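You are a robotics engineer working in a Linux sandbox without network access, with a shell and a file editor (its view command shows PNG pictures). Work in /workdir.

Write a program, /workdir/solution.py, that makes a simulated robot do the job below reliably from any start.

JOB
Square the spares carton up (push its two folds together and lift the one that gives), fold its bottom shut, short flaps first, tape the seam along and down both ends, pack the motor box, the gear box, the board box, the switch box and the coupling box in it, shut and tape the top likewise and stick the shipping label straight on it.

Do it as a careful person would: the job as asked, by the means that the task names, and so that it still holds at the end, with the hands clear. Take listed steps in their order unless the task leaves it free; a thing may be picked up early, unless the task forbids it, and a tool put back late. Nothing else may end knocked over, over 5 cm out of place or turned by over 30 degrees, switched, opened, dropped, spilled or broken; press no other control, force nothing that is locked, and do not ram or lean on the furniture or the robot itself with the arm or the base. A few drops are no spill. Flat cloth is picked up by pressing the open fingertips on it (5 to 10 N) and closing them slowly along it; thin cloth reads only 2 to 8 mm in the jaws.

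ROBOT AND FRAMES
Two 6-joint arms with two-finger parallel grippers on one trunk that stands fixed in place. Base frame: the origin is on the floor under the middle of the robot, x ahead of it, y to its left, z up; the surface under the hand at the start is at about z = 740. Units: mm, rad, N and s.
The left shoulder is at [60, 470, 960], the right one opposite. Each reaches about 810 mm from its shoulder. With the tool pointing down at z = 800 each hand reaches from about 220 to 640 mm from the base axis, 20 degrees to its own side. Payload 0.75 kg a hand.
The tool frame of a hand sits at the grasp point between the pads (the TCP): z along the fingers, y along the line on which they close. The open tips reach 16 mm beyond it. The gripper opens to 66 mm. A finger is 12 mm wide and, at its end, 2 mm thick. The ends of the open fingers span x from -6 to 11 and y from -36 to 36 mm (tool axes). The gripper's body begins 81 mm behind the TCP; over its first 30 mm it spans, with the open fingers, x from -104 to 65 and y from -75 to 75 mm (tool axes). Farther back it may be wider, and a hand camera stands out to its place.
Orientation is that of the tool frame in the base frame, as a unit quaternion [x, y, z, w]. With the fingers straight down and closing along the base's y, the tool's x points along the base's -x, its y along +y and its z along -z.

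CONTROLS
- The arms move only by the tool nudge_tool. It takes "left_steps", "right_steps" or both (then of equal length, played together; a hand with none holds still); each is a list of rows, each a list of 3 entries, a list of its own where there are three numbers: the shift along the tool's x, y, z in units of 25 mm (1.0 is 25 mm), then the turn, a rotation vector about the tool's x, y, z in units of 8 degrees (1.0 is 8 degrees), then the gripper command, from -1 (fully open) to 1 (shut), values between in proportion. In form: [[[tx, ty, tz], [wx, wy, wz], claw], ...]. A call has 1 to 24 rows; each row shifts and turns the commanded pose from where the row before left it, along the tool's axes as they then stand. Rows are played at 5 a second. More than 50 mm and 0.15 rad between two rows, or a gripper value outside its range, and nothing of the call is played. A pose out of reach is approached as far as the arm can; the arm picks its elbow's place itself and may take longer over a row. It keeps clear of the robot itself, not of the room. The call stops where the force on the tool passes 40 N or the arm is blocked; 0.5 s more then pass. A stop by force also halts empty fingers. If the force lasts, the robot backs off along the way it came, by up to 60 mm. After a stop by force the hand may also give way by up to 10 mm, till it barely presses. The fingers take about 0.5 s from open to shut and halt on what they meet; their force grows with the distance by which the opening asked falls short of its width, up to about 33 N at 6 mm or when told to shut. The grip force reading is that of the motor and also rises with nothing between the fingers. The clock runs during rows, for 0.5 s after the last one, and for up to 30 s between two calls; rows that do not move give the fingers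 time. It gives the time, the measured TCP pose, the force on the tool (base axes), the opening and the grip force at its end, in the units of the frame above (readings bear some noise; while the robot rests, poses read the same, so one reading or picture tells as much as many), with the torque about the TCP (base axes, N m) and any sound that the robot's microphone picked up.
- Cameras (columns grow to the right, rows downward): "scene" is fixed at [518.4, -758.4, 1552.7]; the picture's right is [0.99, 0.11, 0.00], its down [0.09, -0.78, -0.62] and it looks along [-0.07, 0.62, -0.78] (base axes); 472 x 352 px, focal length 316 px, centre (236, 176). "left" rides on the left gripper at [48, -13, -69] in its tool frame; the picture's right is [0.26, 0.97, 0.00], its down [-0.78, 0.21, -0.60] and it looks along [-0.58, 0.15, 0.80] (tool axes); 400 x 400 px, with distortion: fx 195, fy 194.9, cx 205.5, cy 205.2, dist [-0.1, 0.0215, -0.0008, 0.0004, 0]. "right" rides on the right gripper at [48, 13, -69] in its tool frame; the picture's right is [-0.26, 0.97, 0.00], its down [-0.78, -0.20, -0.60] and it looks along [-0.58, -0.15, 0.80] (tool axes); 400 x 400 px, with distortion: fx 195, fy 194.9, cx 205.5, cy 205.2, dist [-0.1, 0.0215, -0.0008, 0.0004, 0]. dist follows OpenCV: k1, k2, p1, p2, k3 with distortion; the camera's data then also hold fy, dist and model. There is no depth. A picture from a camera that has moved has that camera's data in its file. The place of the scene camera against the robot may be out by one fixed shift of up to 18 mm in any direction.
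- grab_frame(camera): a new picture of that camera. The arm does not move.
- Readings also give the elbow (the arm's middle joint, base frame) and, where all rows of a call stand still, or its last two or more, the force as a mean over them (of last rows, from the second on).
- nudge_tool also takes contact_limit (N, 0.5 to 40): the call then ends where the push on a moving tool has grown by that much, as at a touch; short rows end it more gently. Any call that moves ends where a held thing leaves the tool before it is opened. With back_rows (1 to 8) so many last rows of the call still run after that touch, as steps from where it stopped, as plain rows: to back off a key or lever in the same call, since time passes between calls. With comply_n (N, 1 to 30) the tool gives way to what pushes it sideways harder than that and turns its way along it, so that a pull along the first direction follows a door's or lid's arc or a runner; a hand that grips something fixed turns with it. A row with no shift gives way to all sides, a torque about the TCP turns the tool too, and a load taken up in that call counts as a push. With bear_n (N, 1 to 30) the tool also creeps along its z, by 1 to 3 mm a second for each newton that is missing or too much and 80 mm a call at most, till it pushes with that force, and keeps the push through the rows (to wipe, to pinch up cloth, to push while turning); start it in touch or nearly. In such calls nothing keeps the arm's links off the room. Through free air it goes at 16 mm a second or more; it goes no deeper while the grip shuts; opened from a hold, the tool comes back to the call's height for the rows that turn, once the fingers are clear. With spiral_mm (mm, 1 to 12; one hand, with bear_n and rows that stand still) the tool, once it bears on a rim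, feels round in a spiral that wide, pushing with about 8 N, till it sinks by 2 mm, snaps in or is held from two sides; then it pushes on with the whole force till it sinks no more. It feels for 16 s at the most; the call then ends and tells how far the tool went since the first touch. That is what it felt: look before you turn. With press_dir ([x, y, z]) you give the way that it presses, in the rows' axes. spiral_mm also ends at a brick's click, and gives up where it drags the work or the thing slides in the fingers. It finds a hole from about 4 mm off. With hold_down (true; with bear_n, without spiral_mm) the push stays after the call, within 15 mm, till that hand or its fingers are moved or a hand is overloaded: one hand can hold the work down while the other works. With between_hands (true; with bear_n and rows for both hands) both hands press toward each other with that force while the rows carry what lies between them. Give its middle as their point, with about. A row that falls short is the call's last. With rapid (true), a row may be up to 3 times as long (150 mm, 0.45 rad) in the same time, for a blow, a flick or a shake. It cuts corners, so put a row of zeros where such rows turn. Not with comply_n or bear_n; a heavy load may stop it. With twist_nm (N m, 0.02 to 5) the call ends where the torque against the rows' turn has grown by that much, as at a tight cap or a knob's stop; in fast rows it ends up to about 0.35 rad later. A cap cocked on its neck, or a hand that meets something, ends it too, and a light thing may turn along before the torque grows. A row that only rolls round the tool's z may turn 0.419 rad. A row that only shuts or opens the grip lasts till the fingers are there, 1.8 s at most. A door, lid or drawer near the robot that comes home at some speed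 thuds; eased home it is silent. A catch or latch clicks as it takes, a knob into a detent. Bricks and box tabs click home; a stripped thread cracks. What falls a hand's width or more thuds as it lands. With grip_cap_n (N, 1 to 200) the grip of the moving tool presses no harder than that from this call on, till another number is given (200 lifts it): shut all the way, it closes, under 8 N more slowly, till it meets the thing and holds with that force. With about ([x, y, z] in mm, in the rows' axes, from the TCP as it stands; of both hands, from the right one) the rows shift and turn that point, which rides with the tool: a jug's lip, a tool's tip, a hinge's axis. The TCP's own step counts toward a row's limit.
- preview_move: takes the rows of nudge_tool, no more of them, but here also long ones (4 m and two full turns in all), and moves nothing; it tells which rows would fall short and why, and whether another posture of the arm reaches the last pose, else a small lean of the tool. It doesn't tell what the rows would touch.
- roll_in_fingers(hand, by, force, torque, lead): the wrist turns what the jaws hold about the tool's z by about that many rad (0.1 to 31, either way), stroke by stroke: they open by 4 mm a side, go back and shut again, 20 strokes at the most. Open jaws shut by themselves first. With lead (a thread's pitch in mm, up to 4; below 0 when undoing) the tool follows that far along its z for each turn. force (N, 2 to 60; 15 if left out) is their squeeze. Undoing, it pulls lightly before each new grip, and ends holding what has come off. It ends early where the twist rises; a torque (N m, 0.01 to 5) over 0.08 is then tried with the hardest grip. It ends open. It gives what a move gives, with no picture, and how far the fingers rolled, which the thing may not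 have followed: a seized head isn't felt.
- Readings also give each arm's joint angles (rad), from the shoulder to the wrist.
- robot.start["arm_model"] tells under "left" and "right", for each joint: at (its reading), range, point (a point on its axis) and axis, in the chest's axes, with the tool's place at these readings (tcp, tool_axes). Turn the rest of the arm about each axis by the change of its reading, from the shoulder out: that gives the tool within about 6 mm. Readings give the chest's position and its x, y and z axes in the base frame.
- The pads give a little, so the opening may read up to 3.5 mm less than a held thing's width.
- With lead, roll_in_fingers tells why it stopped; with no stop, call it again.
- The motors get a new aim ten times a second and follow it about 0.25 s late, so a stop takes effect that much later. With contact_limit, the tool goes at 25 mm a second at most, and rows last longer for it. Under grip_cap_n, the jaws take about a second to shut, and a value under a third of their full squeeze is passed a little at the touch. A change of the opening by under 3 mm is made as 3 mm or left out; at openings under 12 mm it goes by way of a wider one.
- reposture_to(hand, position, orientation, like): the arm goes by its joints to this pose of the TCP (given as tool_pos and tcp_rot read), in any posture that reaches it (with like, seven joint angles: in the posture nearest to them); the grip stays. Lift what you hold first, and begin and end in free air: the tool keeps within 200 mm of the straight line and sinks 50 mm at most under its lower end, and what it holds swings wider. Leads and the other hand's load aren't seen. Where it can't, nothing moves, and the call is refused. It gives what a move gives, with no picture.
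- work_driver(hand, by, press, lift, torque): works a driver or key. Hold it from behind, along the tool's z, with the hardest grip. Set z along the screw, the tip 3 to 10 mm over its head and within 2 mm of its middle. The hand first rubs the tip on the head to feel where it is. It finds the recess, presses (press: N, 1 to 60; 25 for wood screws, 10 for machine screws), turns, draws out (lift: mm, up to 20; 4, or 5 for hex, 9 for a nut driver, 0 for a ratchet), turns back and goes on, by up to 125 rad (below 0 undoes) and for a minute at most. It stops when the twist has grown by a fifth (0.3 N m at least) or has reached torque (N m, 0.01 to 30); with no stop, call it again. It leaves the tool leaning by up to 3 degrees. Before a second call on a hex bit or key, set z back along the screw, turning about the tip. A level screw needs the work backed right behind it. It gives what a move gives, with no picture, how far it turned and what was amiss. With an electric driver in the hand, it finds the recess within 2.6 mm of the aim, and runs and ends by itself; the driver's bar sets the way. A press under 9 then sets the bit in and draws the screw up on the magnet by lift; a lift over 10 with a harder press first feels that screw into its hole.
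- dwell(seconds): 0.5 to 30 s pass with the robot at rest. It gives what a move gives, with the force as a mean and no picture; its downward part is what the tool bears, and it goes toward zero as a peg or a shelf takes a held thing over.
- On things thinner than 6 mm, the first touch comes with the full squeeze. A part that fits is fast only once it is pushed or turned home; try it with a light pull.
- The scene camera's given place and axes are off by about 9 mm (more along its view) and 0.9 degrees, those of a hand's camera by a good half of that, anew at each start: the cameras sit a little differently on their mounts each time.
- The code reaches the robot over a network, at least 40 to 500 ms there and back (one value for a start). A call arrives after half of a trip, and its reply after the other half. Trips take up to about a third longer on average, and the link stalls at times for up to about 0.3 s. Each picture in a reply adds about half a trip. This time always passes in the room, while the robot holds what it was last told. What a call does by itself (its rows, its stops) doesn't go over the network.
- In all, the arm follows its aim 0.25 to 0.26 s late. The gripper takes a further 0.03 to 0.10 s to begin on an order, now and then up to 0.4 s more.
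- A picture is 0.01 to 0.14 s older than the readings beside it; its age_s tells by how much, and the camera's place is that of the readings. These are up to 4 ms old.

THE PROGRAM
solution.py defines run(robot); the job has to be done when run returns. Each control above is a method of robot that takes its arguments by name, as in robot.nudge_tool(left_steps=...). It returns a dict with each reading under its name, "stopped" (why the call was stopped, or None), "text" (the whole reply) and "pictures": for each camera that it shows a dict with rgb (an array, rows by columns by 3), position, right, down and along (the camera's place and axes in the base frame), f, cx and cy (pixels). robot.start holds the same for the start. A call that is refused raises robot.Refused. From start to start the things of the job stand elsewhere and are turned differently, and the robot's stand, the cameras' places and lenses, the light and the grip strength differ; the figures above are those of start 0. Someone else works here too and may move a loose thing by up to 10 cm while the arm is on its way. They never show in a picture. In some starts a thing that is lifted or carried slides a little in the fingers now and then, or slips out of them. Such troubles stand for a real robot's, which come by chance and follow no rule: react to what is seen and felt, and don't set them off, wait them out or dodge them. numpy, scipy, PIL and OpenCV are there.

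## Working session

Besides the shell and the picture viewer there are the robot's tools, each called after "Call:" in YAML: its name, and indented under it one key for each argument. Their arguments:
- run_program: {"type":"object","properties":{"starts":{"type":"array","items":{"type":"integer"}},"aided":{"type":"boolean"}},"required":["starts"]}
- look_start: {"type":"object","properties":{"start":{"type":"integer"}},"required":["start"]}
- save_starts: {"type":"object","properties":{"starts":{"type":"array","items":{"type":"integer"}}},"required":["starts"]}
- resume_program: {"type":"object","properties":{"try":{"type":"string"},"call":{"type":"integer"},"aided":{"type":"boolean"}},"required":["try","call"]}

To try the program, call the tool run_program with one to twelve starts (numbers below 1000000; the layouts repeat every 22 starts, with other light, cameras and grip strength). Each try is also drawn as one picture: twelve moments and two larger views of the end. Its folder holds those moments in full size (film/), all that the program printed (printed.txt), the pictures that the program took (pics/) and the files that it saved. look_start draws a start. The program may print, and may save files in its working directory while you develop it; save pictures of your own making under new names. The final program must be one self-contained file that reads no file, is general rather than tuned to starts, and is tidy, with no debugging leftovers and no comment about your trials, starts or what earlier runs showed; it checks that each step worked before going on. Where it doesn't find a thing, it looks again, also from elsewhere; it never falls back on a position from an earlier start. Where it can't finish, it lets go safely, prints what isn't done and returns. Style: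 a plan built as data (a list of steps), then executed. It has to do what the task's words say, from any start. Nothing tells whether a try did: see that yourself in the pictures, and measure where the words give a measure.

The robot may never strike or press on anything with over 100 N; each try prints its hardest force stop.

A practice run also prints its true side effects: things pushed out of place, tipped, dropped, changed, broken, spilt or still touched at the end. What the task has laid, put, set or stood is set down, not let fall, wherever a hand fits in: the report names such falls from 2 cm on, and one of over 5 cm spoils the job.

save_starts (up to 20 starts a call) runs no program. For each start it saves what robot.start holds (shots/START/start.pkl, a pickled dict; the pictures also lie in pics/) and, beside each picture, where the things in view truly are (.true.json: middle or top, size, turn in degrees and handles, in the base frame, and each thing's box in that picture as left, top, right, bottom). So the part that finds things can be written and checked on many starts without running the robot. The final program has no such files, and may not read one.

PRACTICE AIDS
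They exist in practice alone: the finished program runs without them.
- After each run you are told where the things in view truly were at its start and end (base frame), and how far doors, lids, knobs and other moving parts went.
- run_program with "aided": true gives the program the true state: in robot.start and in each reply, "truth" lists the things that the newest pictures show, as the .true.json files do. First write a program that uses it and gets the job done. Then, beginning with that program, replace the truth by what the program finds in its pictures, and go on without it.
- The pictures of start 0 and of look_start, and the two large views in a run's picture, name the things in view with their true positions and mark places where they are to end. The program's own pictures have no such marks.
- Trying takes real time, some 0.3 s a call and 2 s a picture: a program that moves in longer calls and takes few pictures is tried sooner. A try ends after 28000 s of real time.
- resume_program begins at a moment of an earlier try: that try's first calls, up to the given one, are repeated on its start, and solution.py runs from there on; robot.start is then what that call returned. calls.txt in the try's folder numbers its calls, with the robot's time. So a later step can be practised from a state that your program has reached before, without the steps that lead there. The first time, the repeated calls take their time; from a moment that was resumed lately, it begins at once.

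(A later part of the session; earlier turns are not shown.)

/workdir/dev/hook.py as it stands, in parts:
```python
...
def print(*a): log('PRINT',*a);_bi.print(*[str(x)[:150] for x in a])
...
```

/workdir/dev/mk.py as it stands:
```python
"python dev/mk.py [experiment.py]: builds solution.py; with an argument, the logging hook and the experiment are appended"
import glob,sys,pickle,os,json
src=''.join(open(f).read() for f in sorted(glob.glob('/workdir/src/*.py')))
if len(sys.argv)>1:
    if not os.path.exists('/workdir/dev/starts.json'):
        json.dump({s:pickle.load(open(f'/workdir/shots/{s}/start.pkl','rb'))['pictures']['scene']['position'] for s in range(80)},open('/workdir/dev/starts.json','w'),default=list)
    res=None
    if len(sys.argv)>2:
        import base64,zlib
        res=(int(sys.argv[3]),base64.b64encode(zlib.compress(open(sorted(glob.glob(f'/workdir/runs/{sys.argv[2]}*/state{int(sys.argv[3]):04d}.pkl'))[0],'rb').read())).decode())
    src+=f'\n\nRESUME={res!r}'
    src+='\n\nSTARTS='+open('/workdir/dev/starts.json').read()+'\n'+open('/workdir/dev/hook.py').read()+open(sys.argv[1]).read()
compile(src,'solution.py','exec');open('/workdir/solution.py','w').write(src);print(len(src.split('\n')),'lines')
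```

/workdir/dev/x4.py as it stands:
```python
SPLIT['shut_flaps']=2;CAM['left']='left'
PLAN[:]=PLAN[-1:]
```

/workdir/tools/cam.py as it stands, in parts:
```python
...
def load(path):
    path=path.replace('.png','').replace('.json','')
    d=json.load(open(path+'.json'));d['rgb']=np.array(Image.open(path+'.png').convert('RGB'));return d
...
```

```bash
cd /workdir && cat src/b_things.py && cat src/f_arms.py
```

```text
# ------------------------------------------------------------------ things

BOXES = {'motor box': ('blue', (92, 48, 46)), 'gear box': ('yellow', (62, 50, 32)),
         'board box': ('green', (75, 50, 22)), 'switch box': ('red', (56, 40, 26)),
         'coupling box': ('white', (56, 38, 30))}
LENGTH, WIDTH, BOARD, FLAP = 240.0, 170.0, 4.0, 86.0
LONG_CREASE, SHORT_CREASE = 50.5, 46.5
SIDES = ('left', 'right', 'front', 'back')
FEEDER_SIZE, LABEL_SIZE, LABEL_AHEAD = (118, 120, 75), (114, 76), 25.0


@dataclass
class Carton:
    """The carton as a tube with a flap at either end of each wall.

    Its axes run toward the left (short) wall, toward the front (long) wall and along the tube,
    toward the upper flaps. The flaps' angles are in the order of SIDES; 90 is shut.
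    """
    centre: np.ndarray
    axes: np.ndarray
    opening: float = 90.0
    upper: tuple = (0, 0, 0, 0)
    lower: tuple = (0, 0, 0, 0)

    @classmethod
    def lying(cls, x, y, yaw, opening):
        """Lying on the long wall whose middle is at (x, y); yaw points to its left."""
        left = heading(yaw)
        rise = UP * sin(opening) - left * cos(opening)
        centre = vec(x, y, TABLE + BOARD) + rise * WIDTH / 2
        return cls(centre, np.column_stack([left, -UP, cross(UP, left)]), opening)

    @classmethod
    def standing(cls, x, y, yaw, opening=90.0, upper=(0, 0, 0, 0), shut_below=False):
        height = LONG_CREASE + (1 if shut_below else FLAP + 1)
        return cls(vec(x, y, TABLE + height), yawed(yaw), opening, tuple(upper),
                   (90 * shut_below,) * 4)

    @property
    def yaw(self):
        return bearing(self.axes[:, 0])

    def wall(self, side):
        """Middle of a wall's inner face, its outward normal, direction, length and half height."""
        left, front, _ = self.axes.T
        across = front * sin(self.opening) + left * cos(self.opening)
        if side in ('left', 'right'):
            sign = 1 if side == 'left' else -1
            outward = sign * (left * sin(self.opening) - front * cos(self.opening))
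            return self.centre + sign * left * LENGTH / 2, outward, across, WIDTH, SHORT_CREASE
        sign = 1 if side == 'front' else -1
        return self.centre + sign * across * WIDTH / 2, sign * front, left, LENGTH, LONG_CREASE

    def blocks(self):
        """The four walls, then the upper and the lower flaps."""
        walls, flaps, axis = [], {1: [], -1: []}, self.axes[:, 2]
        for side, upper, lower in zip(SIDES, self.upper, self.lower):
            middle, outward, along, length, half = self.wall(side)
            walls.append([middle + outward * BOARD / 2, along * length / 2, axis * half,
                          outward * BOARD / 2])
            for end, angle in ((1, upper), (-1, lower)):
                radial = end * axis * cos(angle) - outward * sin(angle)
                face = outward * cos(angle) + end * axis * sin(angle)
                crease = middle + outward * BOARD / 2 + end * axis * (half - sin(angle))
                flaps[end].append([crease + radial * FLAP / 2, along * (length / 2 - 3),
                                   radial * FLAP / 2, face * BOARD / 2])
        return np.array(walls + flaps[1] + flaps[-1])

    def opened(self, opening):
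        """The same tube with another opening and its back wall where it is."""
        other = replace(self, opening=opening)
        return replace(other, centre=self.centre + self.wall('back')[0] - other.wall('back')[0])

    def folded(self, **angles):
        return replace(self, upper=tuple(angles.get(s, a) for s, a in zip(SIDES, self.upper)))

    def at(self, left, front, above):
        """A point given along the carton's axes, from the middle of its shut upper face."""
        return self.centre + self.axes @ vec(left, front, above + LONG_CREASE + 1)

    def flap(self, side, angle, along, radius):
        """A point inside an upper flap, with the flap's radial, normal and crease directions."""
        middle, outward, crease, _, half = self.wall(side)
        axis = self.axes[:, 2]
        radial = axis * cos(angle) - outward * sin(angle)
        point = middle + outward * BOARD / 2 + axis * half + crease * along + radial * radius
        return point, radial, outward * cos(angle) + axis * sin(angle), crease

    def pinch(self, side, angle, along, lean, gap=SHUT, radius=70):
        """Waypoint that holds a flap by its faces; the hand leans along the crease."""
        point, radial, _, crease = self.flap(side, angle, along, radius)
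        return point, axes_zx(-radial * cos(lean) - crease * sin(lean), crease), gap

    def press(self, side, angle, along, radius, axes, gap=SHUT, across=0.0):
        """Waypoint with a fingertip that holds a flap at a fold angle against its spring."""
        point, radial, normal, _ = self.flap(side, angle, along, radius)
        spring = self.wall(side)[3] * (0.65 + 0.006 * angle) / radius * (angle >= 0)
        return pushing(touching(point + normal * BOARD / 2, normal, axes, gap, across),
                       -spring * (normal + 0.4 * cos(angle) * radial))

    def stroke(self, side, angle, along, lean, tilt, gap, radius=56, finger=1):
        """Waypoint with the hand as in a pinch at angle tilt and one fingertip on the flap.

        finger is 1 for the one that such a pinch has outside the flap, -1 for the other.
        """
        axes = self.pinch(side, tilt, along, lean)[1]
        outer = np.sign(axes[:, 1] @ self.flap(side, tilt, along, radius)[2])
        return self.press(side, angle, along, radius, axes, gap, finger * outer * gap / 2)


def box_block(size, x, y, yaw, floor=TABLE):
    return block(vec(x, y, floor + size[2] / 2), yawed(yaw), size)


def label_block(x, y, yaw):
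    """The label on its feeder; yaw points from the free end to the feeder's back."""
    return box_block(LABEL_SIZE + (0.4,), x, y, yaw, TABLE + FEEDER_SIZE[2])


def feeder_block(x, y, yaw):
    return box_block(FEEDER_SIZE, *(vec(x, y, 0) + heading(yaw) * LABEL_AHEAD)[:2], yaw)


# The tape gun's frame: x from the handle to the roller, z along the roll's axle.
GUN_HEIGHT = 29.0
ROLL, ROLLER = vec(38, 7.5, 0), vec(141.5, -50.5, 0)
HANDLE = block(vec(-89, -17, 0), np.eye(3), (128, 22, 32))
HUB = np.array([ROLL + heading(a) * 37 + UP * 26 for a in range(0, 360, 15)])
GUN_BALLS = np.array(
    [(*ROLLER[:2], z, 12) for z in (-14, 0, 14)]
    + [(*(ROLL + heading(a) * 40)[:2], z, 15) for a in range(0, 360, 30) for z in (-12, 12)]
    + [(x, -17, 0, 16) for x in np.linspace(-140, -30, 7)]
    + [(x, y, z, 10) for x, y in ((128, -22), (110, -35), (110, -10)) for z in (-18, 18)], float)


def gun_lying(x, y, yaw):
    return vec(x, y, TABLE + GUN_HEIGHT), yawed(yaw)


def gun_red_parts(pose):
    return [pose[0] + part @ pose[1].T for part in (corners(HANDLE), HUB)]


def gun_blocks(pose):
    parts = (HANDLE, block(ROLL, np.eye(3), (110, 110, 58)),
             block(vec(122, -32, 0), np.eye(3), (64, 62, 58)))
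    return [np.vstack([pose[0] + pose[1] @ part[0], part[1:] @ pose[1].T]) for part in parts]


# ------------------------------------------------------------------ motion

ROWS, ROW_SHIFT, ROW_TURN = 24, 49.5, 0.149
STIFFNESS = vec(76, 160, 220, 45, 42, 12)
GRAVITY = vec(0, 0, -9.81)
STRAIGHT_WRIST = 0.25
TRAVEL_ROOM = 22.0
TABLE_TOP = block(vec(700, -200, TABLE - 50), np.eye(3), (1000, 2200, 100))
NOTHING = np.zeros((0, 4))


def joint_path(hand, route):
    """Postures along a route of postures, at most one row apart."""
    path = [route[0]]
    for a, b in zip(route, route[1:]):
        position, axes = forward(hand, np.linspace(a, b, 13))
        shift = np.linalg.norm(np.diff(position, axis=0), axis=1).max()
        twist = np.linalg.norm(np.diff(axes, axis=0), axis=(1, 2)).max() / np.sqrt(2)
        count = int(np.ceil(max(12 * shift / 46, 12 * twist / 0.14, np.abs(b - a).max() / 0.2)))
        path += list(np.linspace(a, b, count + 1)[1:])


class Arm:
    """One arm's aim, what it holds, and the commands that get it there despite sag and friction."""

    def __init__(self, hand, aim):
        self.hand, self.aim, self.gap = hand, aim, OPEN
        self.sense, self.bias = np.zeros(6), np.zeros(6)
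        self.command, self.command_known = forward(hand, aim), False
        self.force = np.zeros(3)
        self.hold(NOTHING)

    def hold(self, balls, mass=0.0, middle=np.zeros(3), contact=vec(0, 0, TIP)):
        """Say what the hand holds, and with which point it pushes; all in the tool frame."""
        self.held, self.mass, self.middle, self.contact = balls, mass, middle, contact

    @property
    def pose(self):
        return forward(self.hand, self.aim)

    @property
    def waypoint(self):
        return self.pose + (self.gap, self.force)

    @property
    def flipped(self):
        return self.aim[4] < 0

    def balls(self, postures, gap):
        return arm_balls(self.hand, postures, np.vstack([self.held, hand_balls(self.hand, gap)]))

    def order(self, q, offset):
        """Take q as the aim; gives the joint angles to command for it."""
        self.sense = np.clip(self.sense + (q - self.aim) / 0.004, -1, 1)
        self.aim = q
        position, axes, elbow, wrist, _ = links(self.hand, q)
        own = joint_torques(self.hand, q, [
            (0.3 * SHOULDER[self.hand] + 0.7 * elbow, 0.8 * GRAVITY, 2),
            ((elbow + wrist) / 2, 0.75 * GRAVITY, 3), (wrist + axes[:, 2] * 75, 0.85 * GRAVITY, 6)])
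        load = joint_torques(self.hand, q, [(position + axes @ self.middle, self.mass * GRAVITY, 6),
                                            (position + axes @ self.contact, -self.force, 6)])
        sag = own * vec(0, 0.0028, 0.0027, 0.017, 0.004, 0) + load / STIFFNESS
        friction = vec(0.0047, 0.0032 + 0.0012 * abs(own[1]), 0.008, 0.002, 0.0016, 0.005)
        command = q - offset - sag - self.bias + friction * self.sense
        command[2] = max(command[2], CRANK + 0.2)
        return command

    def row(self, q, gap, force, offset):
        """The row of nudge_tool that leads toward a posture, an opening and a push."""
        self.force = force
        shift, axes = compose(invert(self.command), forward(self.hand, self.order(q, offset)))
        shift, twist = (np.round(step * limit / max(limit, norm(step)), 6)
                        for step, limit in ((shift, ROW_SHIFT), (spin_of(axes), ROW_TURN)))
        self.command, self.gap = compose(self.command, (shift, spin(twist))), gap
        return [(shift / 25).tolist(), (twist / np.radians(8)).tolist(), float(1 - 2 * gap / OPEN)]


class Rig:
    """The robot in true coordinates.

    A waypoint is (position, axes, opening of the fingers), and may have a force to push with.
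    """

    def __init__(self, robot):
        self.robot, self.reading = robot, robot.start
        self.calibration = Calibration(robot.start)
        self.arms = {hand: Arm(hand, joints(robot.start, hand)) for hand in HANDS}
        self.things = {'table': [TABLE_TOP], 'platform': [PLATFORM]}
        self.random = np.random.default_rng(1)

    def posture(self, hand):
        return joints(self.reading, hand) + self.calibration.offset[hand]

    def pose(self, hand):
        return forward(hand, self.posture(hand))

    def gap(self, hand):
        return self.reading[f'{hand}_finger_gap']

    def lag(self, hand):
        """How far the tool is from where it should be."""
        return self.pose(hand)[0] - self.arms[hand].pose[0]

    def look(self, camera, shrink=1):
        self.reading = {**self.reading, **self.robot.grab_frame(camera=camera)}
        view = self.calibration.place(View(self.reading, camera, shrink))
        for hand, arm in self.arms.items():
            view.hide_balls(arm.balls(self.posture(hand), SHUT)[:len(arm.held)], 8)
        return view

    def call(self, control, hands, **arguments):
        """Use a control that moves; after a stop, the arms carry on from where they are."""
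        try:
            self.reading = getattr(self.robot, control)(**arguments)
            trouble = self.reading['stopped']
            if not trouble and 'out of reach' in self.reading['text']:
                trouble = 'a pose was out of reach'
        except self.robot.Refused as refusal:
            trouble = f'refused: {refusal}'
        if trouble:
            for hand in hands:
                arm = self.arms[hand]
                arm.aim, arm.force = self.posture(hand), np.zeros(3)
                arm.sense, arm.bias = np.zeros(6), np.zeros(6)
                arm.command, arm.command_known = forward(hand, joints(self.reading, hand)), False
            raise (Slipped if 'left the tool' in trouble else Failed)(trouble)

    def play(self, stages, **options):
        """Run each hand through its list of (posture, opening, force), one row for each."""
        for first in range(0, min(map(len, stages.values())), ROWS):
            rows = {f'{hand}_steps': [self.arms[hand].row(*state, self.calibration.offset[hand])
                                      for state in stage[first:first + ROWS]]
                    for hand, stage in stages.items()}
            self.call('nudge_tool', stages, **rows, **options)

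    def reposture(self, hand, q):
        arm = self.arms[hand]
        command = arm.order(q, self.calibration.offset[hand])
        arm.command, arm.command_known = forward(hand, command), True
        self.call('reposture_to', [hand], hand=hand, position=arm.command[0].tolist(),
                  orientation=Rotation.from_matrix(arm.command[1]).as_quat().tolist(),
                  like=np.insert(command * MIRROR[hand], 2, 0).tolist())

    def together(self, paths, stride=36.0, swing=0.12, **options):
        """Straight moves through each hand's waypoints, at most stride mm and swing rad a row."""
        paths = {hand: [self.arms[hand].waypoint] + list(points) for hand, points in paths.items()}
        counts = np.max([[max(step_count(a, b, stride, swing),
                              int(2.4 * norm(force_of(b) - force_of(a)) / stride))
                          for a, b in zip(points, points[1:])] for points in paths.values()], axis=0)
        stages = {hand: [] for hand in paths}
        for hand, points in paths.items():
            flipped = self.arms[hand].flipped
            if follow(hand, points, flipped, self.calibration.offset[hand])[1] < -6:
                raise Failed(f'the {hand} arm cannot follow its way')
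            for a, b, count in zip(points, points[1:], counts):
                gaps = np.linspace(a[2] if min(a[2], b[2]) >= 12 else b[2], b[2], count + 1)
                forces = np.linspace(force_of(a), force_of(b), count + 1)
                postures = [inverse(hand, pose, flipped)[0] for pose in blend(a, b, count)]
                stages[hand] += zip(postures, gaps[1:], forces[1:])
        self.play(stages, **options)

    def move(self, hand, points, stride=36.0, swing=0.12, **options):
        self.together({hand: points}, stride, swing, **options)

    def shift(self, hand, shift, stride=36.0):
        self.move(hand, [shifted(self.arms[hand].waypoint[:3], shift)], stride)

    def grip(self, hand, gap, **options):
        arm = self.arms[hand]
        self.play({hand: [(arm.aim, gap, arm.force)] * 2}, **options)

    def settle(self, hand):
        """In free air, take out what is left of the arm's error."""
        arm = self.arms[hand]
        aim, arm.aim = arm.aim, self.posture(hand)
        arm.bias = arm.bias + arm.aim - aim
        self.play({hand: [(aim, arm.gap, arm.force)] * 2})

    def room(self, hand, postures, gap, touched=(), without=()):
        """The arm's clearance in each posture; fingers and load may be touching some things."""
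        arm, other = self.arms[hand], self.arms[OTHER[hand]]
        balls = arm.balls(postures, gap)
        room = np.full(balls.shape[:-1], 200.0)
        if 'arm' not in without:
            room = room_to_balls(balls, other.balls(other.aim, other.gap))
        tool = np.s_[..., :-len(FOREARM_BALLS) - len(UPPER_ARM_BALLS)]
        room[tool] = np.minimum(room, room_to_balls(balls, np.array([[*SHOULDER[hand], 110]])))[tool]
        for first, names in ((0, set(self.things) - set(touched)),
                             (len(arm.held) + FINGER_BALLS, set(self.things) & set(touched))):
            blocks = [part for name in names - set(without) for part in self.things[name]]
            if blocks:
                room[..., first:] = np.minimum(room[..., first:],
                                               room_to_blocks(balls[..., first:, :], blocks))
        return room.min(-1)

    def path_through(self, hand, points, flips):
        """Postures through the waypoints with the handier of the wrist's two ways, and the slack."""
        aim, offset = self.arms[hand].aim, self.calibration.offset[hand]
        return max((follow(hand, points, flipped, offset) for flipped in flips),
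                   key=lambda way: min(way[1], 20) - np.abs(way[0][0] - aim).sum() / 2)

    def ease(self, hand, points, touched=(), without=('arm',), flips=(False, True)):
        """The margin, in mm, by which an arm can follow waypoints clear of everything."""
        path, slack = self.path_through(hand, points, flips)
        if slack < 0:
            return slack
        gap = max(point[2] for point in points)
        return min(slack, self.room(hand, path, gap, touched, without).min())

    def route(self, hand, goal, gap):
        """Postures of a free way: the straight one, ever higher ones, then ones that swerve."""
        ends = np.array([self.arms[hand].aim, goal])
        room_at_ends = self.room(hand, ends, gap)
        lift, inset = vec(0, -1, 0, 0, 0, 0), vec(1, 1, 3, 1, 1, 1) / 10
        lifts = sorted(itertools.product((0, 0.12, 0.25, 0.45), repeat=2), key=sum)
        least, best_vias, best_path = np.inf, None, None
        for attempt in range(400):
            if attempt < len(lifts):
                vias = np.linspace(*(ends + np.outer(lifts[attempt], lift)), 3)
            else:
                swerve = self.random.normal(size=(3, 6)) * vec(3, 2, 3, 5, 4, 5) * [[1], [3], [1]]
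                vias = np.clip(best_vias + swerve * self.random.uniform(0.05, 0.5) / 10,
                               LOWEST + inset, HIGHEST - inset)
            path = joint_path(hand, [ends[0], *vias, goal])
            away = np.abs(path[:, None] - ends).max(2)
            need = np.minimum(TRAVEL_ROOM, (room_at_ends - 2 + 40 * away).min(1))
            lack = (need - self.room(hand, path, gap)).max() + 100 * (path < LOWEST).any()
            if lack <= 0:
                return path
            if lack + len(path) / 10 < least:
                least, best_vias, best_path = lack + len(path) / 10, vias, path
        if least - len(best_path) / 10 > TRAVEL_ROOM / 2:
            raise Failed(f'no free way for the {hand} arm')
        return best_path

    def travel(self, hand, goal, gap):
        """Go to a posture by a free way; rows cannot straighten the wrist, so repostures do that."""
        arm = self.arms[hand]
        path, stage = self.route(hand, goal, gap), []
        arm.bias, arm.force = np.zeros(6), np.zeros(3)
        if not arm.command_known:
            self.reposture(hand, arm.aim)
        bent = np.abs(path[:, 4]) > STRAIGHT_WRIST
        bent[[0, -1]] = True
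        for i in np.flatnonzero(bent)[1:]:
            if bent[i - 1] and path[i - 1, 4] * path[i, 4] > 0:
                stage.append((path[i], gap, arm.force))
            else:
                self.play({hand: stage})
                self.reposture(hand, path[i])
                stage = []
        self.play({hand: stage + [(goal, gap, arm.force)]})

    def enter(self, hand, points, flips=(False, True)):
        """Go to the first of the waypoints, in a posture from which the others can be followed."""
        path, slack = self.path_through(hand, points, flips)
        if slack < -5:
            raise Failed(f'out of the {hand} arm\'s reach')
        self.travel(hand, path[0], points[0][2])
```

```bash
cd /workdir && python dev/mk.py dev/x4.py 066_start0 169 && cat dev/hook.py && cat src/j_erect.py
```

```text
2224 lines
# ---- development hook: logs to log.txt
import sys as _sys,pickle as _pickle,traceback as _tb,time as _time,json as _json,builtins as _bi
_LOG=[];_N=[0];_B=[None];SNAP=set();START=-1;_TRUTH={};_RD={};_CMD={'left':[],'right':[]};_MOVES=[]
np.set_printoptions(precision=1,suppress=True,linewidth=200)
def log(*a): _LOG.append(' '.join(str(x) for x in a))
def print(*a): log('PRINT',*a);_bi.print(*[str(x)[:150] for x in a])
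def _where():
    f=_sys._getframe(2);out=[]
    while f:
        n=f.f_code.co_name
        if n in('perform','run'): break
        if n not in('call','play','together','move','shift','_call','_look','<listcomp>','_see','inner','_tog'): out.append(f'{n}:{f.f_lineno}')
        f=f.f_back
    return out
def _short(n): return n.replace('spares carton','').replace(' bottom flap','B').replace(' top flap','T').replace(' wall','W').strip()
def _truth(reply,what='spares'):
    T=reply.get('truth') or []
    _TRUTH.update({t['name']:t for t in T});out=[]
    for t in sorted(T,key=lambda t:t['name']):
        if what in t['name'] and 'inside' not in t['name']:
            if 'now' in t:
                if abs(t['now'])>1.5: out.append(f"{_short(t['name'])} {t['now']:.0f}")
            else: out.append(f"{_short(t['name'])} {[round(c) for c in t.get('centre',t.get('top',[]))]} y{t.get('yaw')} t{t.get('tilt')}")
    return '; '.join(out)
class _Proxy:
    def __init__(s,r): s.r=r;s.start=r.start;s.Refused=r.Refused
    def __getattr__(s,n):
        def inner(**k):
            x=getattr(s.r,n)(**k);_N[0]+=1;s.last=x
            _RD[_N[0]]={**{a:b for a,b in x.items() if a not in('pictures','arm_model')},'pictures':{c:{**p,'rgb':cv2.imencode('.png',p['rgb'])[1]} for c,p in (x.get('pictures') or {}).items()}}
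            for l in x['text'].split('\n'):
                if 'heard' in l: log('   >>',l[:150],'t',x['time'])
            return x
        return inner
def _i(v): return '('+','.join(f'{x:.0f}'.replace('-0','0') for x in v)+')'
def _est(s,h):
    a=s.arms[h];p,ax=a.pose;J=np.column_stack([joint_torques(h,a.aim,[(p+ax@a.contact,e,6)]) for e in np.eye(3)]);W=1/vec(.3,.8,1.5,.2,.2,.1)
    return a.force+np.linalg.lstsq(J*W[:,None],STIFFNESS*(a.aim-a.bias-s.posture(h))*W,rcond=None)[0]
_order0=Arm.order
def _order(s,q,o): c=_order0(s,q,o);_CMD[s.hand].append(c.copy());return c
Arm.order=_order
_call0=Rig.call
def _call(s,control,hands,**k):
    w=_where();rec={h:dict(n=_N[0]+1,hand=h,control=control,where=w[:3],cmds=_CMD[h][:],before=joints(s.reading,h),offset=s.calibration.offset[h],**copy.deepcopy({a:b for a,b in s.arms[h].__dict__.items() if a not in('held','hand')})) for h in hands}
    for h in hands: _CMD[h].clear()
    try: _call0(s,control,hands,**k)
    except Failed as e:
        log(f'#{_N[0]} STOP {w[:3]} {str(e)[:80]}',*[vec(*s.reading[h+'_contact_force']) for h in hands]);raise
    for h in hands: _MOVES.append(dict(rec[h],after=joints(s.reading,h),felt=s.reading[h+'_contact_force']))
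    if not w[0].startswith(('travel','reposture')):
        log(f"#{_N[0]} t{s.reading['time']:.0f} {' '.join(w[:2] if w[0][:4] in('grip','sett','pinc') else w[:1])}",*[f"| {h[0]} lag{_i(s.lag(h))} r{np.degrees(norm(spin_of(s.pose(h)[1].T@s.arms[h].pose[1]))):.0f} g{s.gap(h):.1f} F{_i(s.arms[h].force)} est{_i(_est(s,h))} rd{norm(s.reading[h+'_contact_force']):.0f}" for h in hands])
        if any(x.split(':')[0] in SNAP for x in w): snap(s)
Rig.call=_call
SPLIT={};CAM={}
_tog0=Rig.together
def _tog(s,paths,*a,**k):
    n=next((SPLIT[x.split(':')[0]] for x in _where() if x.split(':')[0] in SPLIT),0);L=len(next(iter(paths.values())))
    if not n: return _tog0(s,paths,*a,**k)
    for i in range(0,L,n):
        _tog0(s,{h:list(w)[i:i+n] for h,w in paths.items()},*a,**k);snap(s)
        for h in paths:
            if h in CAM: s.robot.grab_frame(camera=CAM[h])
Rig.together=_tog
def snap(s,what='spares',camera='scene'):
    x=s.robot.grab_frame(camera=camera);log(f'    snap {_N[0]}:',_truth(x,what))
_look0=Rig.look
def _look(s,camera,*a):
    v=_look0(s,camera,*a);_truth(s.robot.last);return v
Rig.look=_look
_see0=Bench.see_carton
def _see(s,make,guess,spread,*a,**k):
    try: v=_see0(s,make,guess,spread,*a,**k)
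    except Failed: log(f'  #{_N[0]} see FAILED guess',vec(*guess),'| truth',_truth(s.robot.last));raise
    c=s.carton;m,o=c.wall('front')[:2];log(f'  #{_N[0]} see',vec(*guess),'->',v,'front',m+o*2,'| truth',_truth(s.robot.last));return v
Bench.see_carton=_see
_perform0=perform
def perform(bench,step):
    _B[0]=bench;t=_time.process_time();log(f"== {step.purpose} {step.arguments} call {_N[0]} t{bench.reading['time']:.0f}")
    ok=_perform0(bench,step);log(f'   cpu {_time.process_time()-t:.0f} site',bench.site)
    mark(bench);return ok
def mark(bench):
    log('MARK',_N[0]);state={k:v for k,v in bench.__dict__.items() if k not in('robot','reading','arms','calibration','carton')}
    state.update(arms={h:a.__dict__ for h,a in bench.arms.items()},calibration=bench.calibration.__dict__,carton=bench.carton and bench.carton.__dict__,truth=dict(_TRUTH))
    _pickle.dump(state,open(f'state{_N[0]:04d}.pkl','wb'))
_run0=run
def experiment(start): pass
def run(robot):
    global START
    p=vec(*robot.start['pictures']['scene']['position']) if 'scene' in (robot.start.get('pictures') or {}) else vec(0,0,0)
    START=next((int(s) for s,q in STARTS.items() if norm(p-q)<.01),-1);log('START',START);experiment(START)
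    try:
        if RESUME:
            import base64,zlib
            _N[0],state=RESUME[0],_pickle.loads(zlib.decompress(base64.b64decode(RESUME[1])));init0=Bench.__init__
            def init(b,r):
                Rig0=Calibration.__init__;Calibration.__init__=lambda *a:None;init0(b,r);Calibration.__init__=Rig0;state.pop('truth',None)
                b.calibration.__dict__.update(state.pop('calibration'))
                for h,a in state.pop('arms').items(): b.arms[h].__dict__.update(a)
                c=state.pop('carton');b.carton=c and Carton(**c);b.__dict__.update(state);log('resumed; lags',[b.lag(h) for h in HANDS])
            Bench.__init__=init
        _run0(_Proxy(robot))
    except Exception: log(_tb.format_exc());_bi.print(_tb.format_exc()[-600:])
    finally:
        open('log.txt','w').write('\n'.join(_LOG)+'\n');_pickle.dump(_RD,open('readings.pkl','wb'));_pickle.dump(_MOVES,open('moves.pkl','wb'))


# ------------------------------------------------ steps: squaring the carton

def lying_place(carton):
    return vec(*carton.wall('front')[0][:2], carton.yaw)


def see_lying(bench, free_hands=HANDS, doubt=(8, 8, 3, 8)):
    """Find the lying carton anew; gives by how much it is off where it was thought to be."""
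    before = lying_place(bench.carton)
    bench.see_carton(lambda v: Carton.lying(*v[:3], max(v[3], FLAT_OPENING)),
                     (*before, bench.carton.opening), doubt, free_hands)
    return norm((lying_place(bench.carton) - before) * (1, 1, 4))


def squaring_ways(carton):
    """Each hand's waypoints to close in on the two folds, squeeze them and raise the right one."""
    left, yaw = carton.axes[:, 0], carton.yaw
    origin = vec(*lying_place(carton)[:2], TABLE)

    def stop(clear, above, force, dip=50):
        axes = axes_zy(heading(yaw + 180, dip), left)
        point = origin + left * (LENGTH / 2 + BOARD + clear) + UP * above
        return point - axes[:, 2] * TIP, axes, SHUT, -left * force - UP * min(force, 3)

    def lift(opening, clear, above, force):
        axes = axes_zy(heading(yaw + 180, 86), left)
        fold = LENGTH / 2 + 3 + WIDTH * cos(opening)
        point = origin - left * (fold + clear) + UP * (max(WIDTH * sin(opening) - 4, 3) + above)
        return point - axes[:, 2] * TIP, axes, SHUT, left * force

    first = carton.opening
    openings = [first] + [a for a in (14, 25, 35, 50, 60, 70, 80, 91) if a > first + 4]
    forces = np.interp(openings, (14, 25, 35, 50, 70), (18, 13, 7, 3.5, 1.3))
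    return {'left': [stop(14, 70, 0), stop(14, 12, 0), stop(11, -1, 0), stop(2, -1, 0.5)]
            + [stop(0, -1, force / 2, 50 - a / 20) for a, force in zip(openings, forces)],
            'right': [lift(first, 14, 70, 0), lift(first, 14, 12, 0), lift(first, 12, 0, 0),
                      lift(first, 2, 0, 0)]
            + [lift(a, 0, 0, force) for a, force in zip(openings, forces)]}


def tipping(lying, standing, clearance):
    """The tube on its way from lying to standing."""
    stages = []
    for centre, axes in [(lying.centre, lying.axes)] + blend((lying.centre, lying.axes),
                                                             (standing.centre, standing.axes), 6):
        tube = Carton(centre, axes)
        tube.centre = centre + UP * (TABLE + clearance - corners(tube.blocks())[..., 2].min())
        stages.append(tube)
    return stages[:-1] + [replace(standing, centre=standing.centre + UP * 12), standing]


def back_flap_grip(carton, gap=SHUT):
    return carton.pinch('back', 0, 78, 52, gap, 73)


def standing_way(bench, lying):
    """The left hand's waypoints to pinch the squared tube's top flap and stand it on the site."""
    obstacles = bench.loose(['carton']) + [PLATFORM]
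    standing = Carton.standing(*bench.site)
    for clearance in (25, 55, 90):
        stages = tipping(lying, standing, clearance)
        room = min(room_between(tube.opened(opening).blocks(), obstacles)
                   for tube in stages[1:-1] for opening in (90, 60))
        if room > 15:
            break
    grip = back_flap_grip(lying, OPEN)
    return [drawn_back(grip, 70, OPEN), grip] + [back_flap_grip(tube) for tube in stages], room


def erecting_ease(bench, carton, floor):
    """The margin by which the lying carton can be squared and stood up; floor cuts it short."""
    blocks = carton.blocks()
    on_table = cell_value(bench.depth, corners(blocks[:4]).reshape(-1, 3)).min() + 10
    ease = min(on_table, room_between(blocks, bench.loose(['carton']) + [PLATFORM]))
    for hand, way in squaring_ways(carton).items():
        if ease > floor:
            ease = min(ease, bench.ease(hand, way, (), ('arm', 'carton', 'table')))
    if ease > floor:
        way, room = standing_way(bench, Carton.lying(*lying_place(carton), 90))
        ease = min(ease, room, bench.ease('left', way, (), ('arm', 'carton')))
    return ease


def push_track(start, side, offset, slant, length):
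    """The flat carton's places, and the fingertip's points, in a push on one of its four edges."""
    half = vec(LENGTH / 2 + WIDTH / 2 + BOARD, LONG_CREASE + FLAP, 0)
    contact = yawed(90 * side) @ vec(1, offset, 0) * half
    force = heading(90 * side + 180 + slant)
    rate = np.degrees(cross(contact, force)[2] / 150 ** 2)
    yaw = start[2]
    middle, track = vec(*start[:2], TABLE + 3) - heading(yaw) * WIDTH / 2, []
    for _ in range(length // 10 + 1):
        place = vec(*(middle + heading(yaw) * WIDTH / 2)[:2], yaw)
        track.append((place, middle + yawed(yaw) @ contact, heading(yaw + 90 * side)))
        middle, yaw = middle + yawed(yaw + rate * 5) @ force * 10, yaw + rate * 10
    return track


def pushing_way(track, roll):
    way = [(point + outward * 5 + UP * TIP, axes_zy(-UP, outward * roll), SHUT, -outward)
           for _, point, outward in track]
    before, after = shifted(way[0][:3], track[0][2] * 12), shifted(way[-1][:3], track[-1][2] * 10)
    return [shifted(before, UP * 70), before] + way + [after, shifted(after, UP * 70)]


def squaring_place(bench):
    """The nearest place where both hands can work on the flat carton."""
    places = np.array(list(itertools.product(range(340, 521, 20), range(-300, -99, 20),
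                                             range(80, 126, 9))), float)
    distances = np.linalg.norm((places - lying_place(bench.carton)) * (1, 1, 3), axis=1)
    for margin, place in itertools.product((12, 6, 3), places[np.argsort(distances)]):
        if erecting_ease(bench, Carton.lying(*place, FLAT_OPENING), margin) > margin:
            return place
    raise Failed('no place to square the carton')


def plan_push(bench, goal):
    """The hand, its waypoints and the carton's new place for the push that ends nearest to goal."""
    start, obstacles = lying_place(bench.carton), bench.loose(['carton'])
    least = min(room_between(bench.carton.blocks(), obstacles), 12) - 4
    tracks = [push_track(start, *push, 180) for push in itertools.product(
        range(4), np.linspace(-0.8, 0.8, 9), (0, -14, 14, -28, 28))]
    tracks = [track[:end] for track in tracks for end in range(2, len(track) + 1)]
    for track in sorted(tracks, key=lambda track: norm((track[-1][0] - goal) * (1, 1, 3)))[:400]:
        for hand, roll in itertools.product(HANDS[::-1], (1, -1)):
            way = pushing_way(track, roll)
            if (bench.ease(hand, way, ['table'], ('arm', 'carton'), UPRIGHT) > 4
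                    and all(room_between(Carton.lying(*place, FLAT_OPENING).blocks(), obstacles)
                            > least for place, _, _ in track[::-3])):
                return hand, way, track[-1][0]
    raise Failed('no way to push the flat carton')


def slide_carton(bench):
    """Push the flat carton to where both hands can work on it."""
    see_lying(bench)
    for _ in range(7):
        if erecting_ease(bench, bench.carton, 2) > 2:
            return
        hand, way, place = plan_push(bench, squaring_place(bench))
        bench.make_way(hand, way)
        bench.enter(hand, way, UPRIGHT)
        if see_lying(bench, ()) < 8:
            bench.move(hand, way[1:], 16)
            bench.put_carton(Carton.lying(*place, FLAT_OPENING))
            see_lying(bench, doubt=(14, 14, 6, 2))
    raise Failed('the flat carton does not slide to where it can be squared')


def square_carton(bench):
    """Push the two folds together and lift the right one till the walls stand square."""
    slide_carton(bench)
    for hand, way in squaring_ways(bench.carton).items():
        bench.make_way(hand, way)
        bench.enter(hand, way)
    if see_lying(bench, ()) > 25:
        raise Failed('the carton has been moved')
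    ways = squaring_ways(bench.carton)
    bench.together({hand: way[1:2] for hand, way in ways.items()}, 15)
    bench.together({hand: way[2:5] for hand, way in ways.items()}, 4)
    bench.together({hand: way[5:6] for hand, way in ways.items()}, 4)
    if bench.lag('right') @ bench.carton.axes[:, 0] > 28:
        raise Failed('the finger slid off the fold')
    bench.together({hand: way[6:8] for hand, way in ways.items()}, 8)
    if bench.lag('right') @ bench.carton.axes[:, 0] < -18:
        raise Failed('the fold did not rise')
    bench.together({hand: way[8:] for hand, way in ways.items()}, 8)
    left = bench.carton.axes[:, 0]
    bench.put_carton(Carton.lying(*lying_place(bench.carton), 90))
    bench.shift('left', left * 30 + UP * 30, 12)
    bench.shift('left', left * 30 + UP * 70)
    see_lying(bench, (), (10, 10, 6, 8))
    if abs(bench.carton.opening - 90) > 15:
        raise Failed('the carton is not square')


def pinch_flap(bench, hand, grip):
    bench.move(hand, [grip], 15)
    bench.grip(hand, SHUT)
    if not 1 < bench.gap(hand) < 6.5:
        raise Failed('the fingers did not get the flap')


def stand_carton(bench):
    """Take the squared tube by a flap and stand it on the site, its bottom flaps up."""
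    way, left = standing_way(bench, bench.carton)[0], bench.carton.axes[:, 0]
    bench.enter('left', way)
    pinch_flap(bench, 'left', way[1])
    bench.shift('right', UP * 20 - left * 35)
    bench.shift('right', UP * 40 - left * 50)
    bench.rest('right')
    bench.move('left', way[2:-1], 20, 0.08)
    bench.move('left', [pushing(way[-1], -UP * 2)], 6)
    bench.put_carton(Carton.standing(*bench.site).opened(58))
    if bench.gap('left') < 1:
        raise Slipped('the carton is gone from the fingers')
    bench.move('left', [drawn_back(way[-1], 0, OPEN)] * 2 + [drawn_back(way[-1], 90, OPEN)], 15)
    see_standing(bench)


def erect_carton(bench):
    square_carton(bench)
    stand_carton(bench)
```

Call:
resume_program:
  try: "066_start0"
  call: 169
  aided: true

```text
start 0: the program ran to its end; ended at 430 s after 61 calls; force stops 0; side effects: none; picture: runs/068_start0/film.png
truly, at the start (base frame, mm): spares carton middle [420.0, -255.0, 742.0], turned -71.0 degrees; motor box middle [376.0, -40.0, 763.0], turned -94.0 degrees; spares carton inside top [378.0, -269.0, 828.0], turned -71.0 degrees; gear box middle [441.0, 102.0, 756.0], turned 21.0 degrees; board box middle [501.0, -26.0, 751.0], turned -78.0 degrees; switch box middle [379.0, 196.0, 753.0], turned 48.0 degrees; coupling box middle [593.0, -156.0, 755.0], turned 106.0 degrees; shipping label middle [557.0, 163.0, 815.0], turned -75.0 degrees; spares carton left bottom flap middle [323.0, -251.0, 749.0], turned to 0.0 degrees (shut 90.0, open 0.0); spares carton left wall middle [408.0, -221.0, 749.0], turned to 2.0 degrees (shut 90.0, open 0.0); spares carton front bottom flap middle [331.0, -286.0, 742.0], turned to 0.0 degrees (shut 90.0, open 0.0); spares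 carton left top flap middle [493.0, -192.0, 749.0], turned to 0.0 degrees (shut 90.0, open 0.0); spares carton front top flap middle [508.0, -223.0, 742.0], turned to 0.0 degrees (shut 90.0, open 0.0); spares carton back bottom flap middle [388.0, -446.0, 752.0], turned to 0.0 degrees (shut 90.0, open 0.0); spares carton back wall middle [476.0, -415.0, 752.0], turned to 178.0 degrees (shut 90.0, open 0.0); label feeder middle [582.0, 169.0, 777.0], turned -75.0 degrees
truly, at the end (base frame, mm): spares carton middle [414.0, -163.0, 876.0], turned -89.0 degrees; motor box middle [370.0, -794.0, 763.0], turned 134.0 degrees; spares carton inside top [501.0, -162.0, 921.0], turned -89.0 degrees; gear box middle [479.0, -904.0, 756.0], turned -46.0 degrees; board box middle [369.0, -915.0, 751.0], turned -145.0 degrees; switch box middle [642.0, -774.0, 753.0], turned -28.0 degrees; coupling box middle [492.0, -776.0, 755.0], turned 145.0 degrees; shipping label middle [557.0, 163.0, 815.0], turned -75.0 degrees; spares carton right bottom flap middle [493.0, -322.0, 965.0], turned to 13.8 degrees (shut 90.0, open 0.0); spares carton right wall middle [487.0, -331.0, 876.0], turned to 56.6 degrees (shut 90.0, open 0.0); spares carton back bottom flap middle [565.0, -255.0, 970.0], turned to -6.0 degrees (shut 90.0, open 0.0); red tape gun middle [524.0, -646.0, 769.0], turned 10.0 degrees; spares carton right top flap middle [487.0, -330.0, 787.0], turned to 0.6 degrees (shut 90.0, open 0.0); spares carton front bottom flap middle [414.0, -163.0, 970.0], turned to -0.0 degrees (shut 90.0, open 0.0); spares carton back wall middle [560.0, -255.0, 876.0], turned to 123.4 degrees (shut 90.0, open 0.0)
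truly, parts that move: spares carton left bottom flap turns from 90 (shut) to 0 (open) degrees: 0 at the start, -6.4 to 0.8 on the way, -0.1 at the end; spares carton left wall turns from 90 (shut) to 0 (open) degrees: 2 at the start, 2 to 89.9 on the way, 59.1 at the end; spares carton front bottom flap turns from 90 (shut) to 0 (open) degrees: 0 at the start, 0 to 0 on the way, -0 at the end; spares carton left top flap turns from 90 (shut) to 0 (open) degrees: 0 at the start, -1.4 to 0 on the way, -1.4 at the end; spares carton front top flap turns from 90 (shut) to 0 (open) degrees: 0 at the start, 0 to 3.9 on the way, 3.9 at the end; spares carton back bottom flap turns from 90 (shut) to 0 (open) degrees: 0 at the start, -13.2 to 0.8 on the way, -6 at the end; spares carton back wall turns from 90 (shut) to 0 (open) degrees: 178 at the start, 90.1 to 178 on the way, 123.4 at the end; spares carton right bottom flap turns from 90 (shut) to 0 (open) degrees: -0 at the start, -0.4 to 52.8 on the way, 13.8 at the end
trouble in "fold the bottom shut": stopped in row 7 (right hand): the held thing left the tool; the commanded pose is now the measured one
not done: fold the bottom shut
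```

```bash
cd /workdir && dev/p 068 200
```

```text
/workdir/runs/068_start0
START 0
resumed; lags [array([ 1.2,  1.2, -1.7]), array([ 0.8, -0.4, -0.3])]
== fold the bottom shut () call 169 t351
  #170 see [ 440.  -140.6  122.    51.4] -> [ 439.9 -140.5  122.    51.3] front [ 353.8 -131.7  877.5] | truth  [352, -135, 876] y-58.0 t90; backW 127; leftW 53; rightW 53
  #173 see [ 439.9 -140.5  122.    51.3] -> [ 439.8 -139.9  121.9   51.7] front [ 353.7 -131.4  877.5] | truth  [352, -135, 876] y-58.0 t90; backW 127; leftW 53; rightW 53
#174 t358 pinch_flap:1792 shut_flaps:1914 | l lag(-1,1,-1) r0 g65.8 F(0,0,0) est(0,0,0) rd19
    snap 175:  [352, -135, 876] y-58.0 t90; backW 127; leftW 53; rightW 53
#177 t361 grip:1141 pinch_flap:1793 | l lag(-1,0,-1) r1 g2.5 F(0,0,0) est(0,-1,0) rd7
#178 t362 shut_flaps:1915 | l lag(-1,0,-1) r0 g2.5 F(0,0,-6) est(1,-1,-6) rd16
    snap 179:  [350, -135, 876] y-59.0 t90; backW 128; frontT 2; leftW 52; rightW 52
#181 t364 pinch_flap:1792 shut_flaps:1916 | r lag(1,-2,1) r0 g66.1 F(0,0,0) est(1,1,0) rd4
    snap 182:  [350, -135, 876] y-59.0 t90; leftW 52; rightW 52
#183 t366 grip:1141 pinch_flap:1793 | r lag(1,-2,-1) r0 g2.5 F(0,0,0) est(-1,0,0) rd9
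#184 t369 shut_flaps:1917 | r lag(1,2,0) r0 g2.5 F(0,0,0) est(1,0,1) rd12
    snap 185:  [358, -206, 877] y-59.0 t90; leftB -4; leftW 77; rightW 77
#186 t371 shut_flaps:1917 | r lag(0,1,0) r0 g2.5 F(0,0,0) est(1,0,0) rd14
    snap 187:  [373, -241, 878] y-59.0 t90; leftB -6; leftW 90; rightW 90
#188 t373 shut_flaps:1918 | r lag(0,0,-1) r1 g2.5 F(0,0,-9) est(2,1,-7) rd16
    snap 189:  [374, -242, 876] y-59.0 t90; leftB -6; leftW 90; rightB 9; rightW 90
#190 t376 shut_flaps:1918 | r lag(1,3,-1) r0 g2.5 F(0,0,-9) est(0,0,-7) rd17
    snap 191:  [375, -241, 876] y-59.0 t90; backW 90; leftB -6; leftW 90; rightB 36; rightW 90
#192 t378 shut_flaps:1918 | r lag(1,3,-3) r1 g2.5 F(0,0,-8) est(-1,0,-6) rd12
    snap 193:  [375, -241, 876] y-59.0 t90; backW 90; leftB -6; leftW 90; rightB 52; rightW 90
#194 t380 shut_flaps:1920 | l lag(7,3,-1) r1 g44.2 F(0,0,0) est(-3,2,1) rd3
    snap 195:  [375, -241, 876] y-59.0 t90; backW 90; leftB -4; leftW 90; rightB 52; rightW 90
#197 t383 shut_flaps:1920 | l lag(0,0,-2) r0 g44.2 F(0,0,0) est(-1,1,0) rd15
    snap 198:  [370, -245, 876] y-56.0 t90; backW 93; leftW 87; rightB 53; rightW 87
#200 t385 shut_flaps:1923 | l lag(-2,0,0) r0 g50.4 F(0,0,0) est(1,-1,-1) rd4
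    snap 201:  [370, -245, 876] y-56.0 t90; backW 93; leftW 87; rightB 53; rightW 87
#203 t388 shut_flaps:1924 | r lag(4,-5,5) r1 g35.3 F(0,1,-3) est(0,2,-4) rd3
    snap 204:  [362, -225, 876] y-55.0 t90; backB -6; backW 99; leftW 81; rightB 44; rightW 81
#205 t392 shut_flaps:1924 | r lag(14,-18,11) r2 g50.4 F(0,0,-3) est(-1,6,-8) rd14
    snap 206:  [367, -212, 876] y-55.0 t90; backB -10; backW 101; leftW 79; rightB 48; rightW 79
#207 t395 shut_flaps:1924 | r lag(1,-4,5) r0 g40.3 F(0,0,-3) est(2,2,-6) rd4
    snap 208:  [354, -202, 876] y-54.0 t90; backB -6; backW 106; leftW 74; rightB 28; rightW 74
#209 t399 shut_flaps:1924 | r lag(1,-1,1) r0 g62.2 F(0,0,-4) est(2,1,-4) rd13
    snap 210:  [368, -223, 892] y-52.0 t88; backB -6; backW 106; leftW 74; rightB 28; rightW 74
#211 t401 shut_flaps:1924 | r lag(14,-21,9) r3 g63.3 F(0,0,-4) est(0,6,-8) rd16
    snap 212:  [383, -246, 906] y-51.0 t85; backB -5; backW 106; leftW 74; rightB 24; rightW 74
#213 t404 shut_flaps:1926 | l lag(-2,1,-6) r0 g50.4 F(1,-2,-1) est(-1,2,-1) rd14 | r lag(13,-19,10) r3 g63.6 F(-1,1,-4) est(-1,7,-9) rd16
    snap 214:  [381, -245, 905] y-51.0 t85; backB -4; backW 106; leftW 74; rightB 23; rightW 74
#216 t407 shut_flaps:1926 | l lag(-1,2,-11) r1 g50.4 F(1,-1,-3) est(-1,1,-1) rd18 | r lag(13,-19,10) r2 g63.6 F(-1,1,-4) est(0,7,-10) rd16
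    snap 217:  [378, -247, 904] y-48.0 t85; backB -5; backW 108; leftW 72; rightB 23; rightW 72
#219 t410 shut_flaps:1926 | l lag(-9,0,-13) r2 g50.4 F(0,-1,-4) est(3,-2,-2) rd8 | r lag(14,-23,7) r3 g63.0 F(0,0,-4) est(0,7,-9) rd14
    snap 220:  [369, -254, 906] y-42.0 t81; backB -10; backW 116; leftW 64; rightB 26; rightT -3; rightW 64
#222 t413 shut_flaps:1926 | l lag(-22,-6,-19) r4 g51.0 F(0,1,-9) est(6,-3,-7) rd18 | r lag(15,-26,5) r3 g62.7 F(1,-1,-4) est(0,7,-8) rd14
    snap 223:  [363, -261, 905] y-38.0 t79; backB -13; backT 13; backW 121; leftW 59; rightB 27; rightT -4; rightW 59
#225 STOP ['shut_flaps:1928'] stopped in row 7 (right hand): the held thing left the tool; the commanded pose  [-5.1 -1.  -0.8]
PRINT trouble in "fold the bottom shut": stopped in row 7 (right hand): the held thing left the tool; the commanded pose is now the measured one
#226 t420 back_off:2070 | l lag(-2,-2,8) r1 g50.4 F(0,0,0) est(2,-2,-3) rd15
#228 t426 back_off:2070 | r lag(2,2,8) r2 g61.6 F(0,0,0) est(0,0,-3) rd6
   cpu 1 site [ 452.6 -194.1  119.6]
MARK 230
PRINT not done: fold the bottom shut
```

View /workdir/runs/068_start0/film.png

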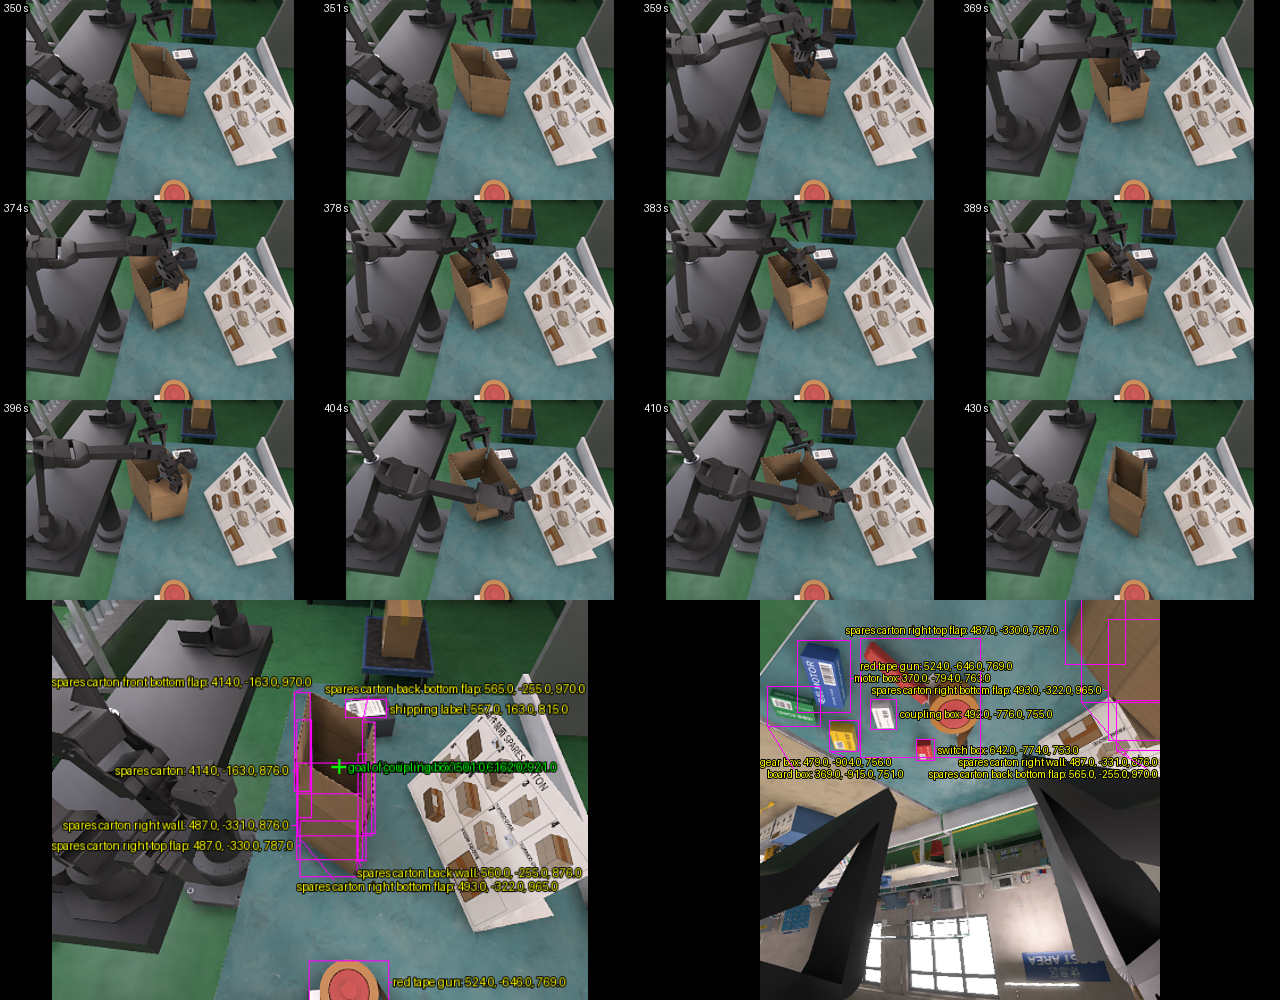

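```bash
cd /workdir && grep -rhoE "leftW [0-9]+" runs/*/log.txt 2>/dev/null | awk '{print $2}' | sort -n | uniq -c | tail -8; grep -rhoE "left wall[^;,]{0,40}" runs/0[0-4]*/printed.txt | tail -3; ls runs | tr '\n' ' ' | cut -c1-1500; python - <<'E'
import pickle,glob,re
mx={}
for f in sorted(glob.glob('/workdir/runs/*/*.pkl')):
    if 'state' in f or 'moves' in f: continue
    try: d=pickle.load(open(f,'rb'))
    except Exception as e: continue
    def walk(o,dep=0):
        if isinstance(o,dict):
            if o.get('name','').endswith('left wall') if isinstance(o.get('name',''),str) else False:
                mx[f]=max(mx.get(f,0),o.get('now',0))
            elif dep<5:
                for v in o.values(): walk(v,dep+1)
        elif isinstance(o,(list,tuple)) and dep<5:
            for v in o: walk(v,dep+1)
    walk(d)
print({k.split('/')[3]:v for k,v in mx.items() if v>90})
E
```

```text
      1 86
      8 87
     56 88
     13 89
      8 90
     15 91
     12 92
      1 93
left wall'
left wall": {"name": "spares carton left wall"
left wall": {"name": "spares carton left wall"
003_start2 004_start0 005_start0 006_start0 007_start0 010_start1 011_start1 011_start23 012_start1 013_start1 014_start1 015_start1 016_start1 017_start1 018_start1 019_start1 020_start1 021_start1 022_start1 023_start1 024_start1 025_start1 026_start1 027_start1 028_start1 029_start1 030_start1 031_start1 032_start1 033_start1 034_start1 035_start1 036_start1 037_start1 038_start1 039_start1 040_start1 041_start1 042_start1 043_start1 044_start1 045_start1 046_start1 047_start1 048_start1 049_start1 050_start1 051_start1 052_start1 053_start1 054_start1 055_start1 056_start1 057_start1 058_start1 059_start1 060_start1 061_start1 062_start1 063_start0 063_start10 063_start12 063_start15 063_start16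 063_start2 063_start21 063_start5 064_start0 064_start10 064_start12 064_start15 064_start16 064_start2 064_start4 064_start5 065_start10 065_start12 065_start24 066_start0 066_start10 066_start12 066_start15 066_start16 066_start2 066_start21 066_start4 067_start0 068_start0 
{'066_start10': 91.5, '066_start15': 92.7, '066_start21': 93.3, '066_start4': 91.3}
```

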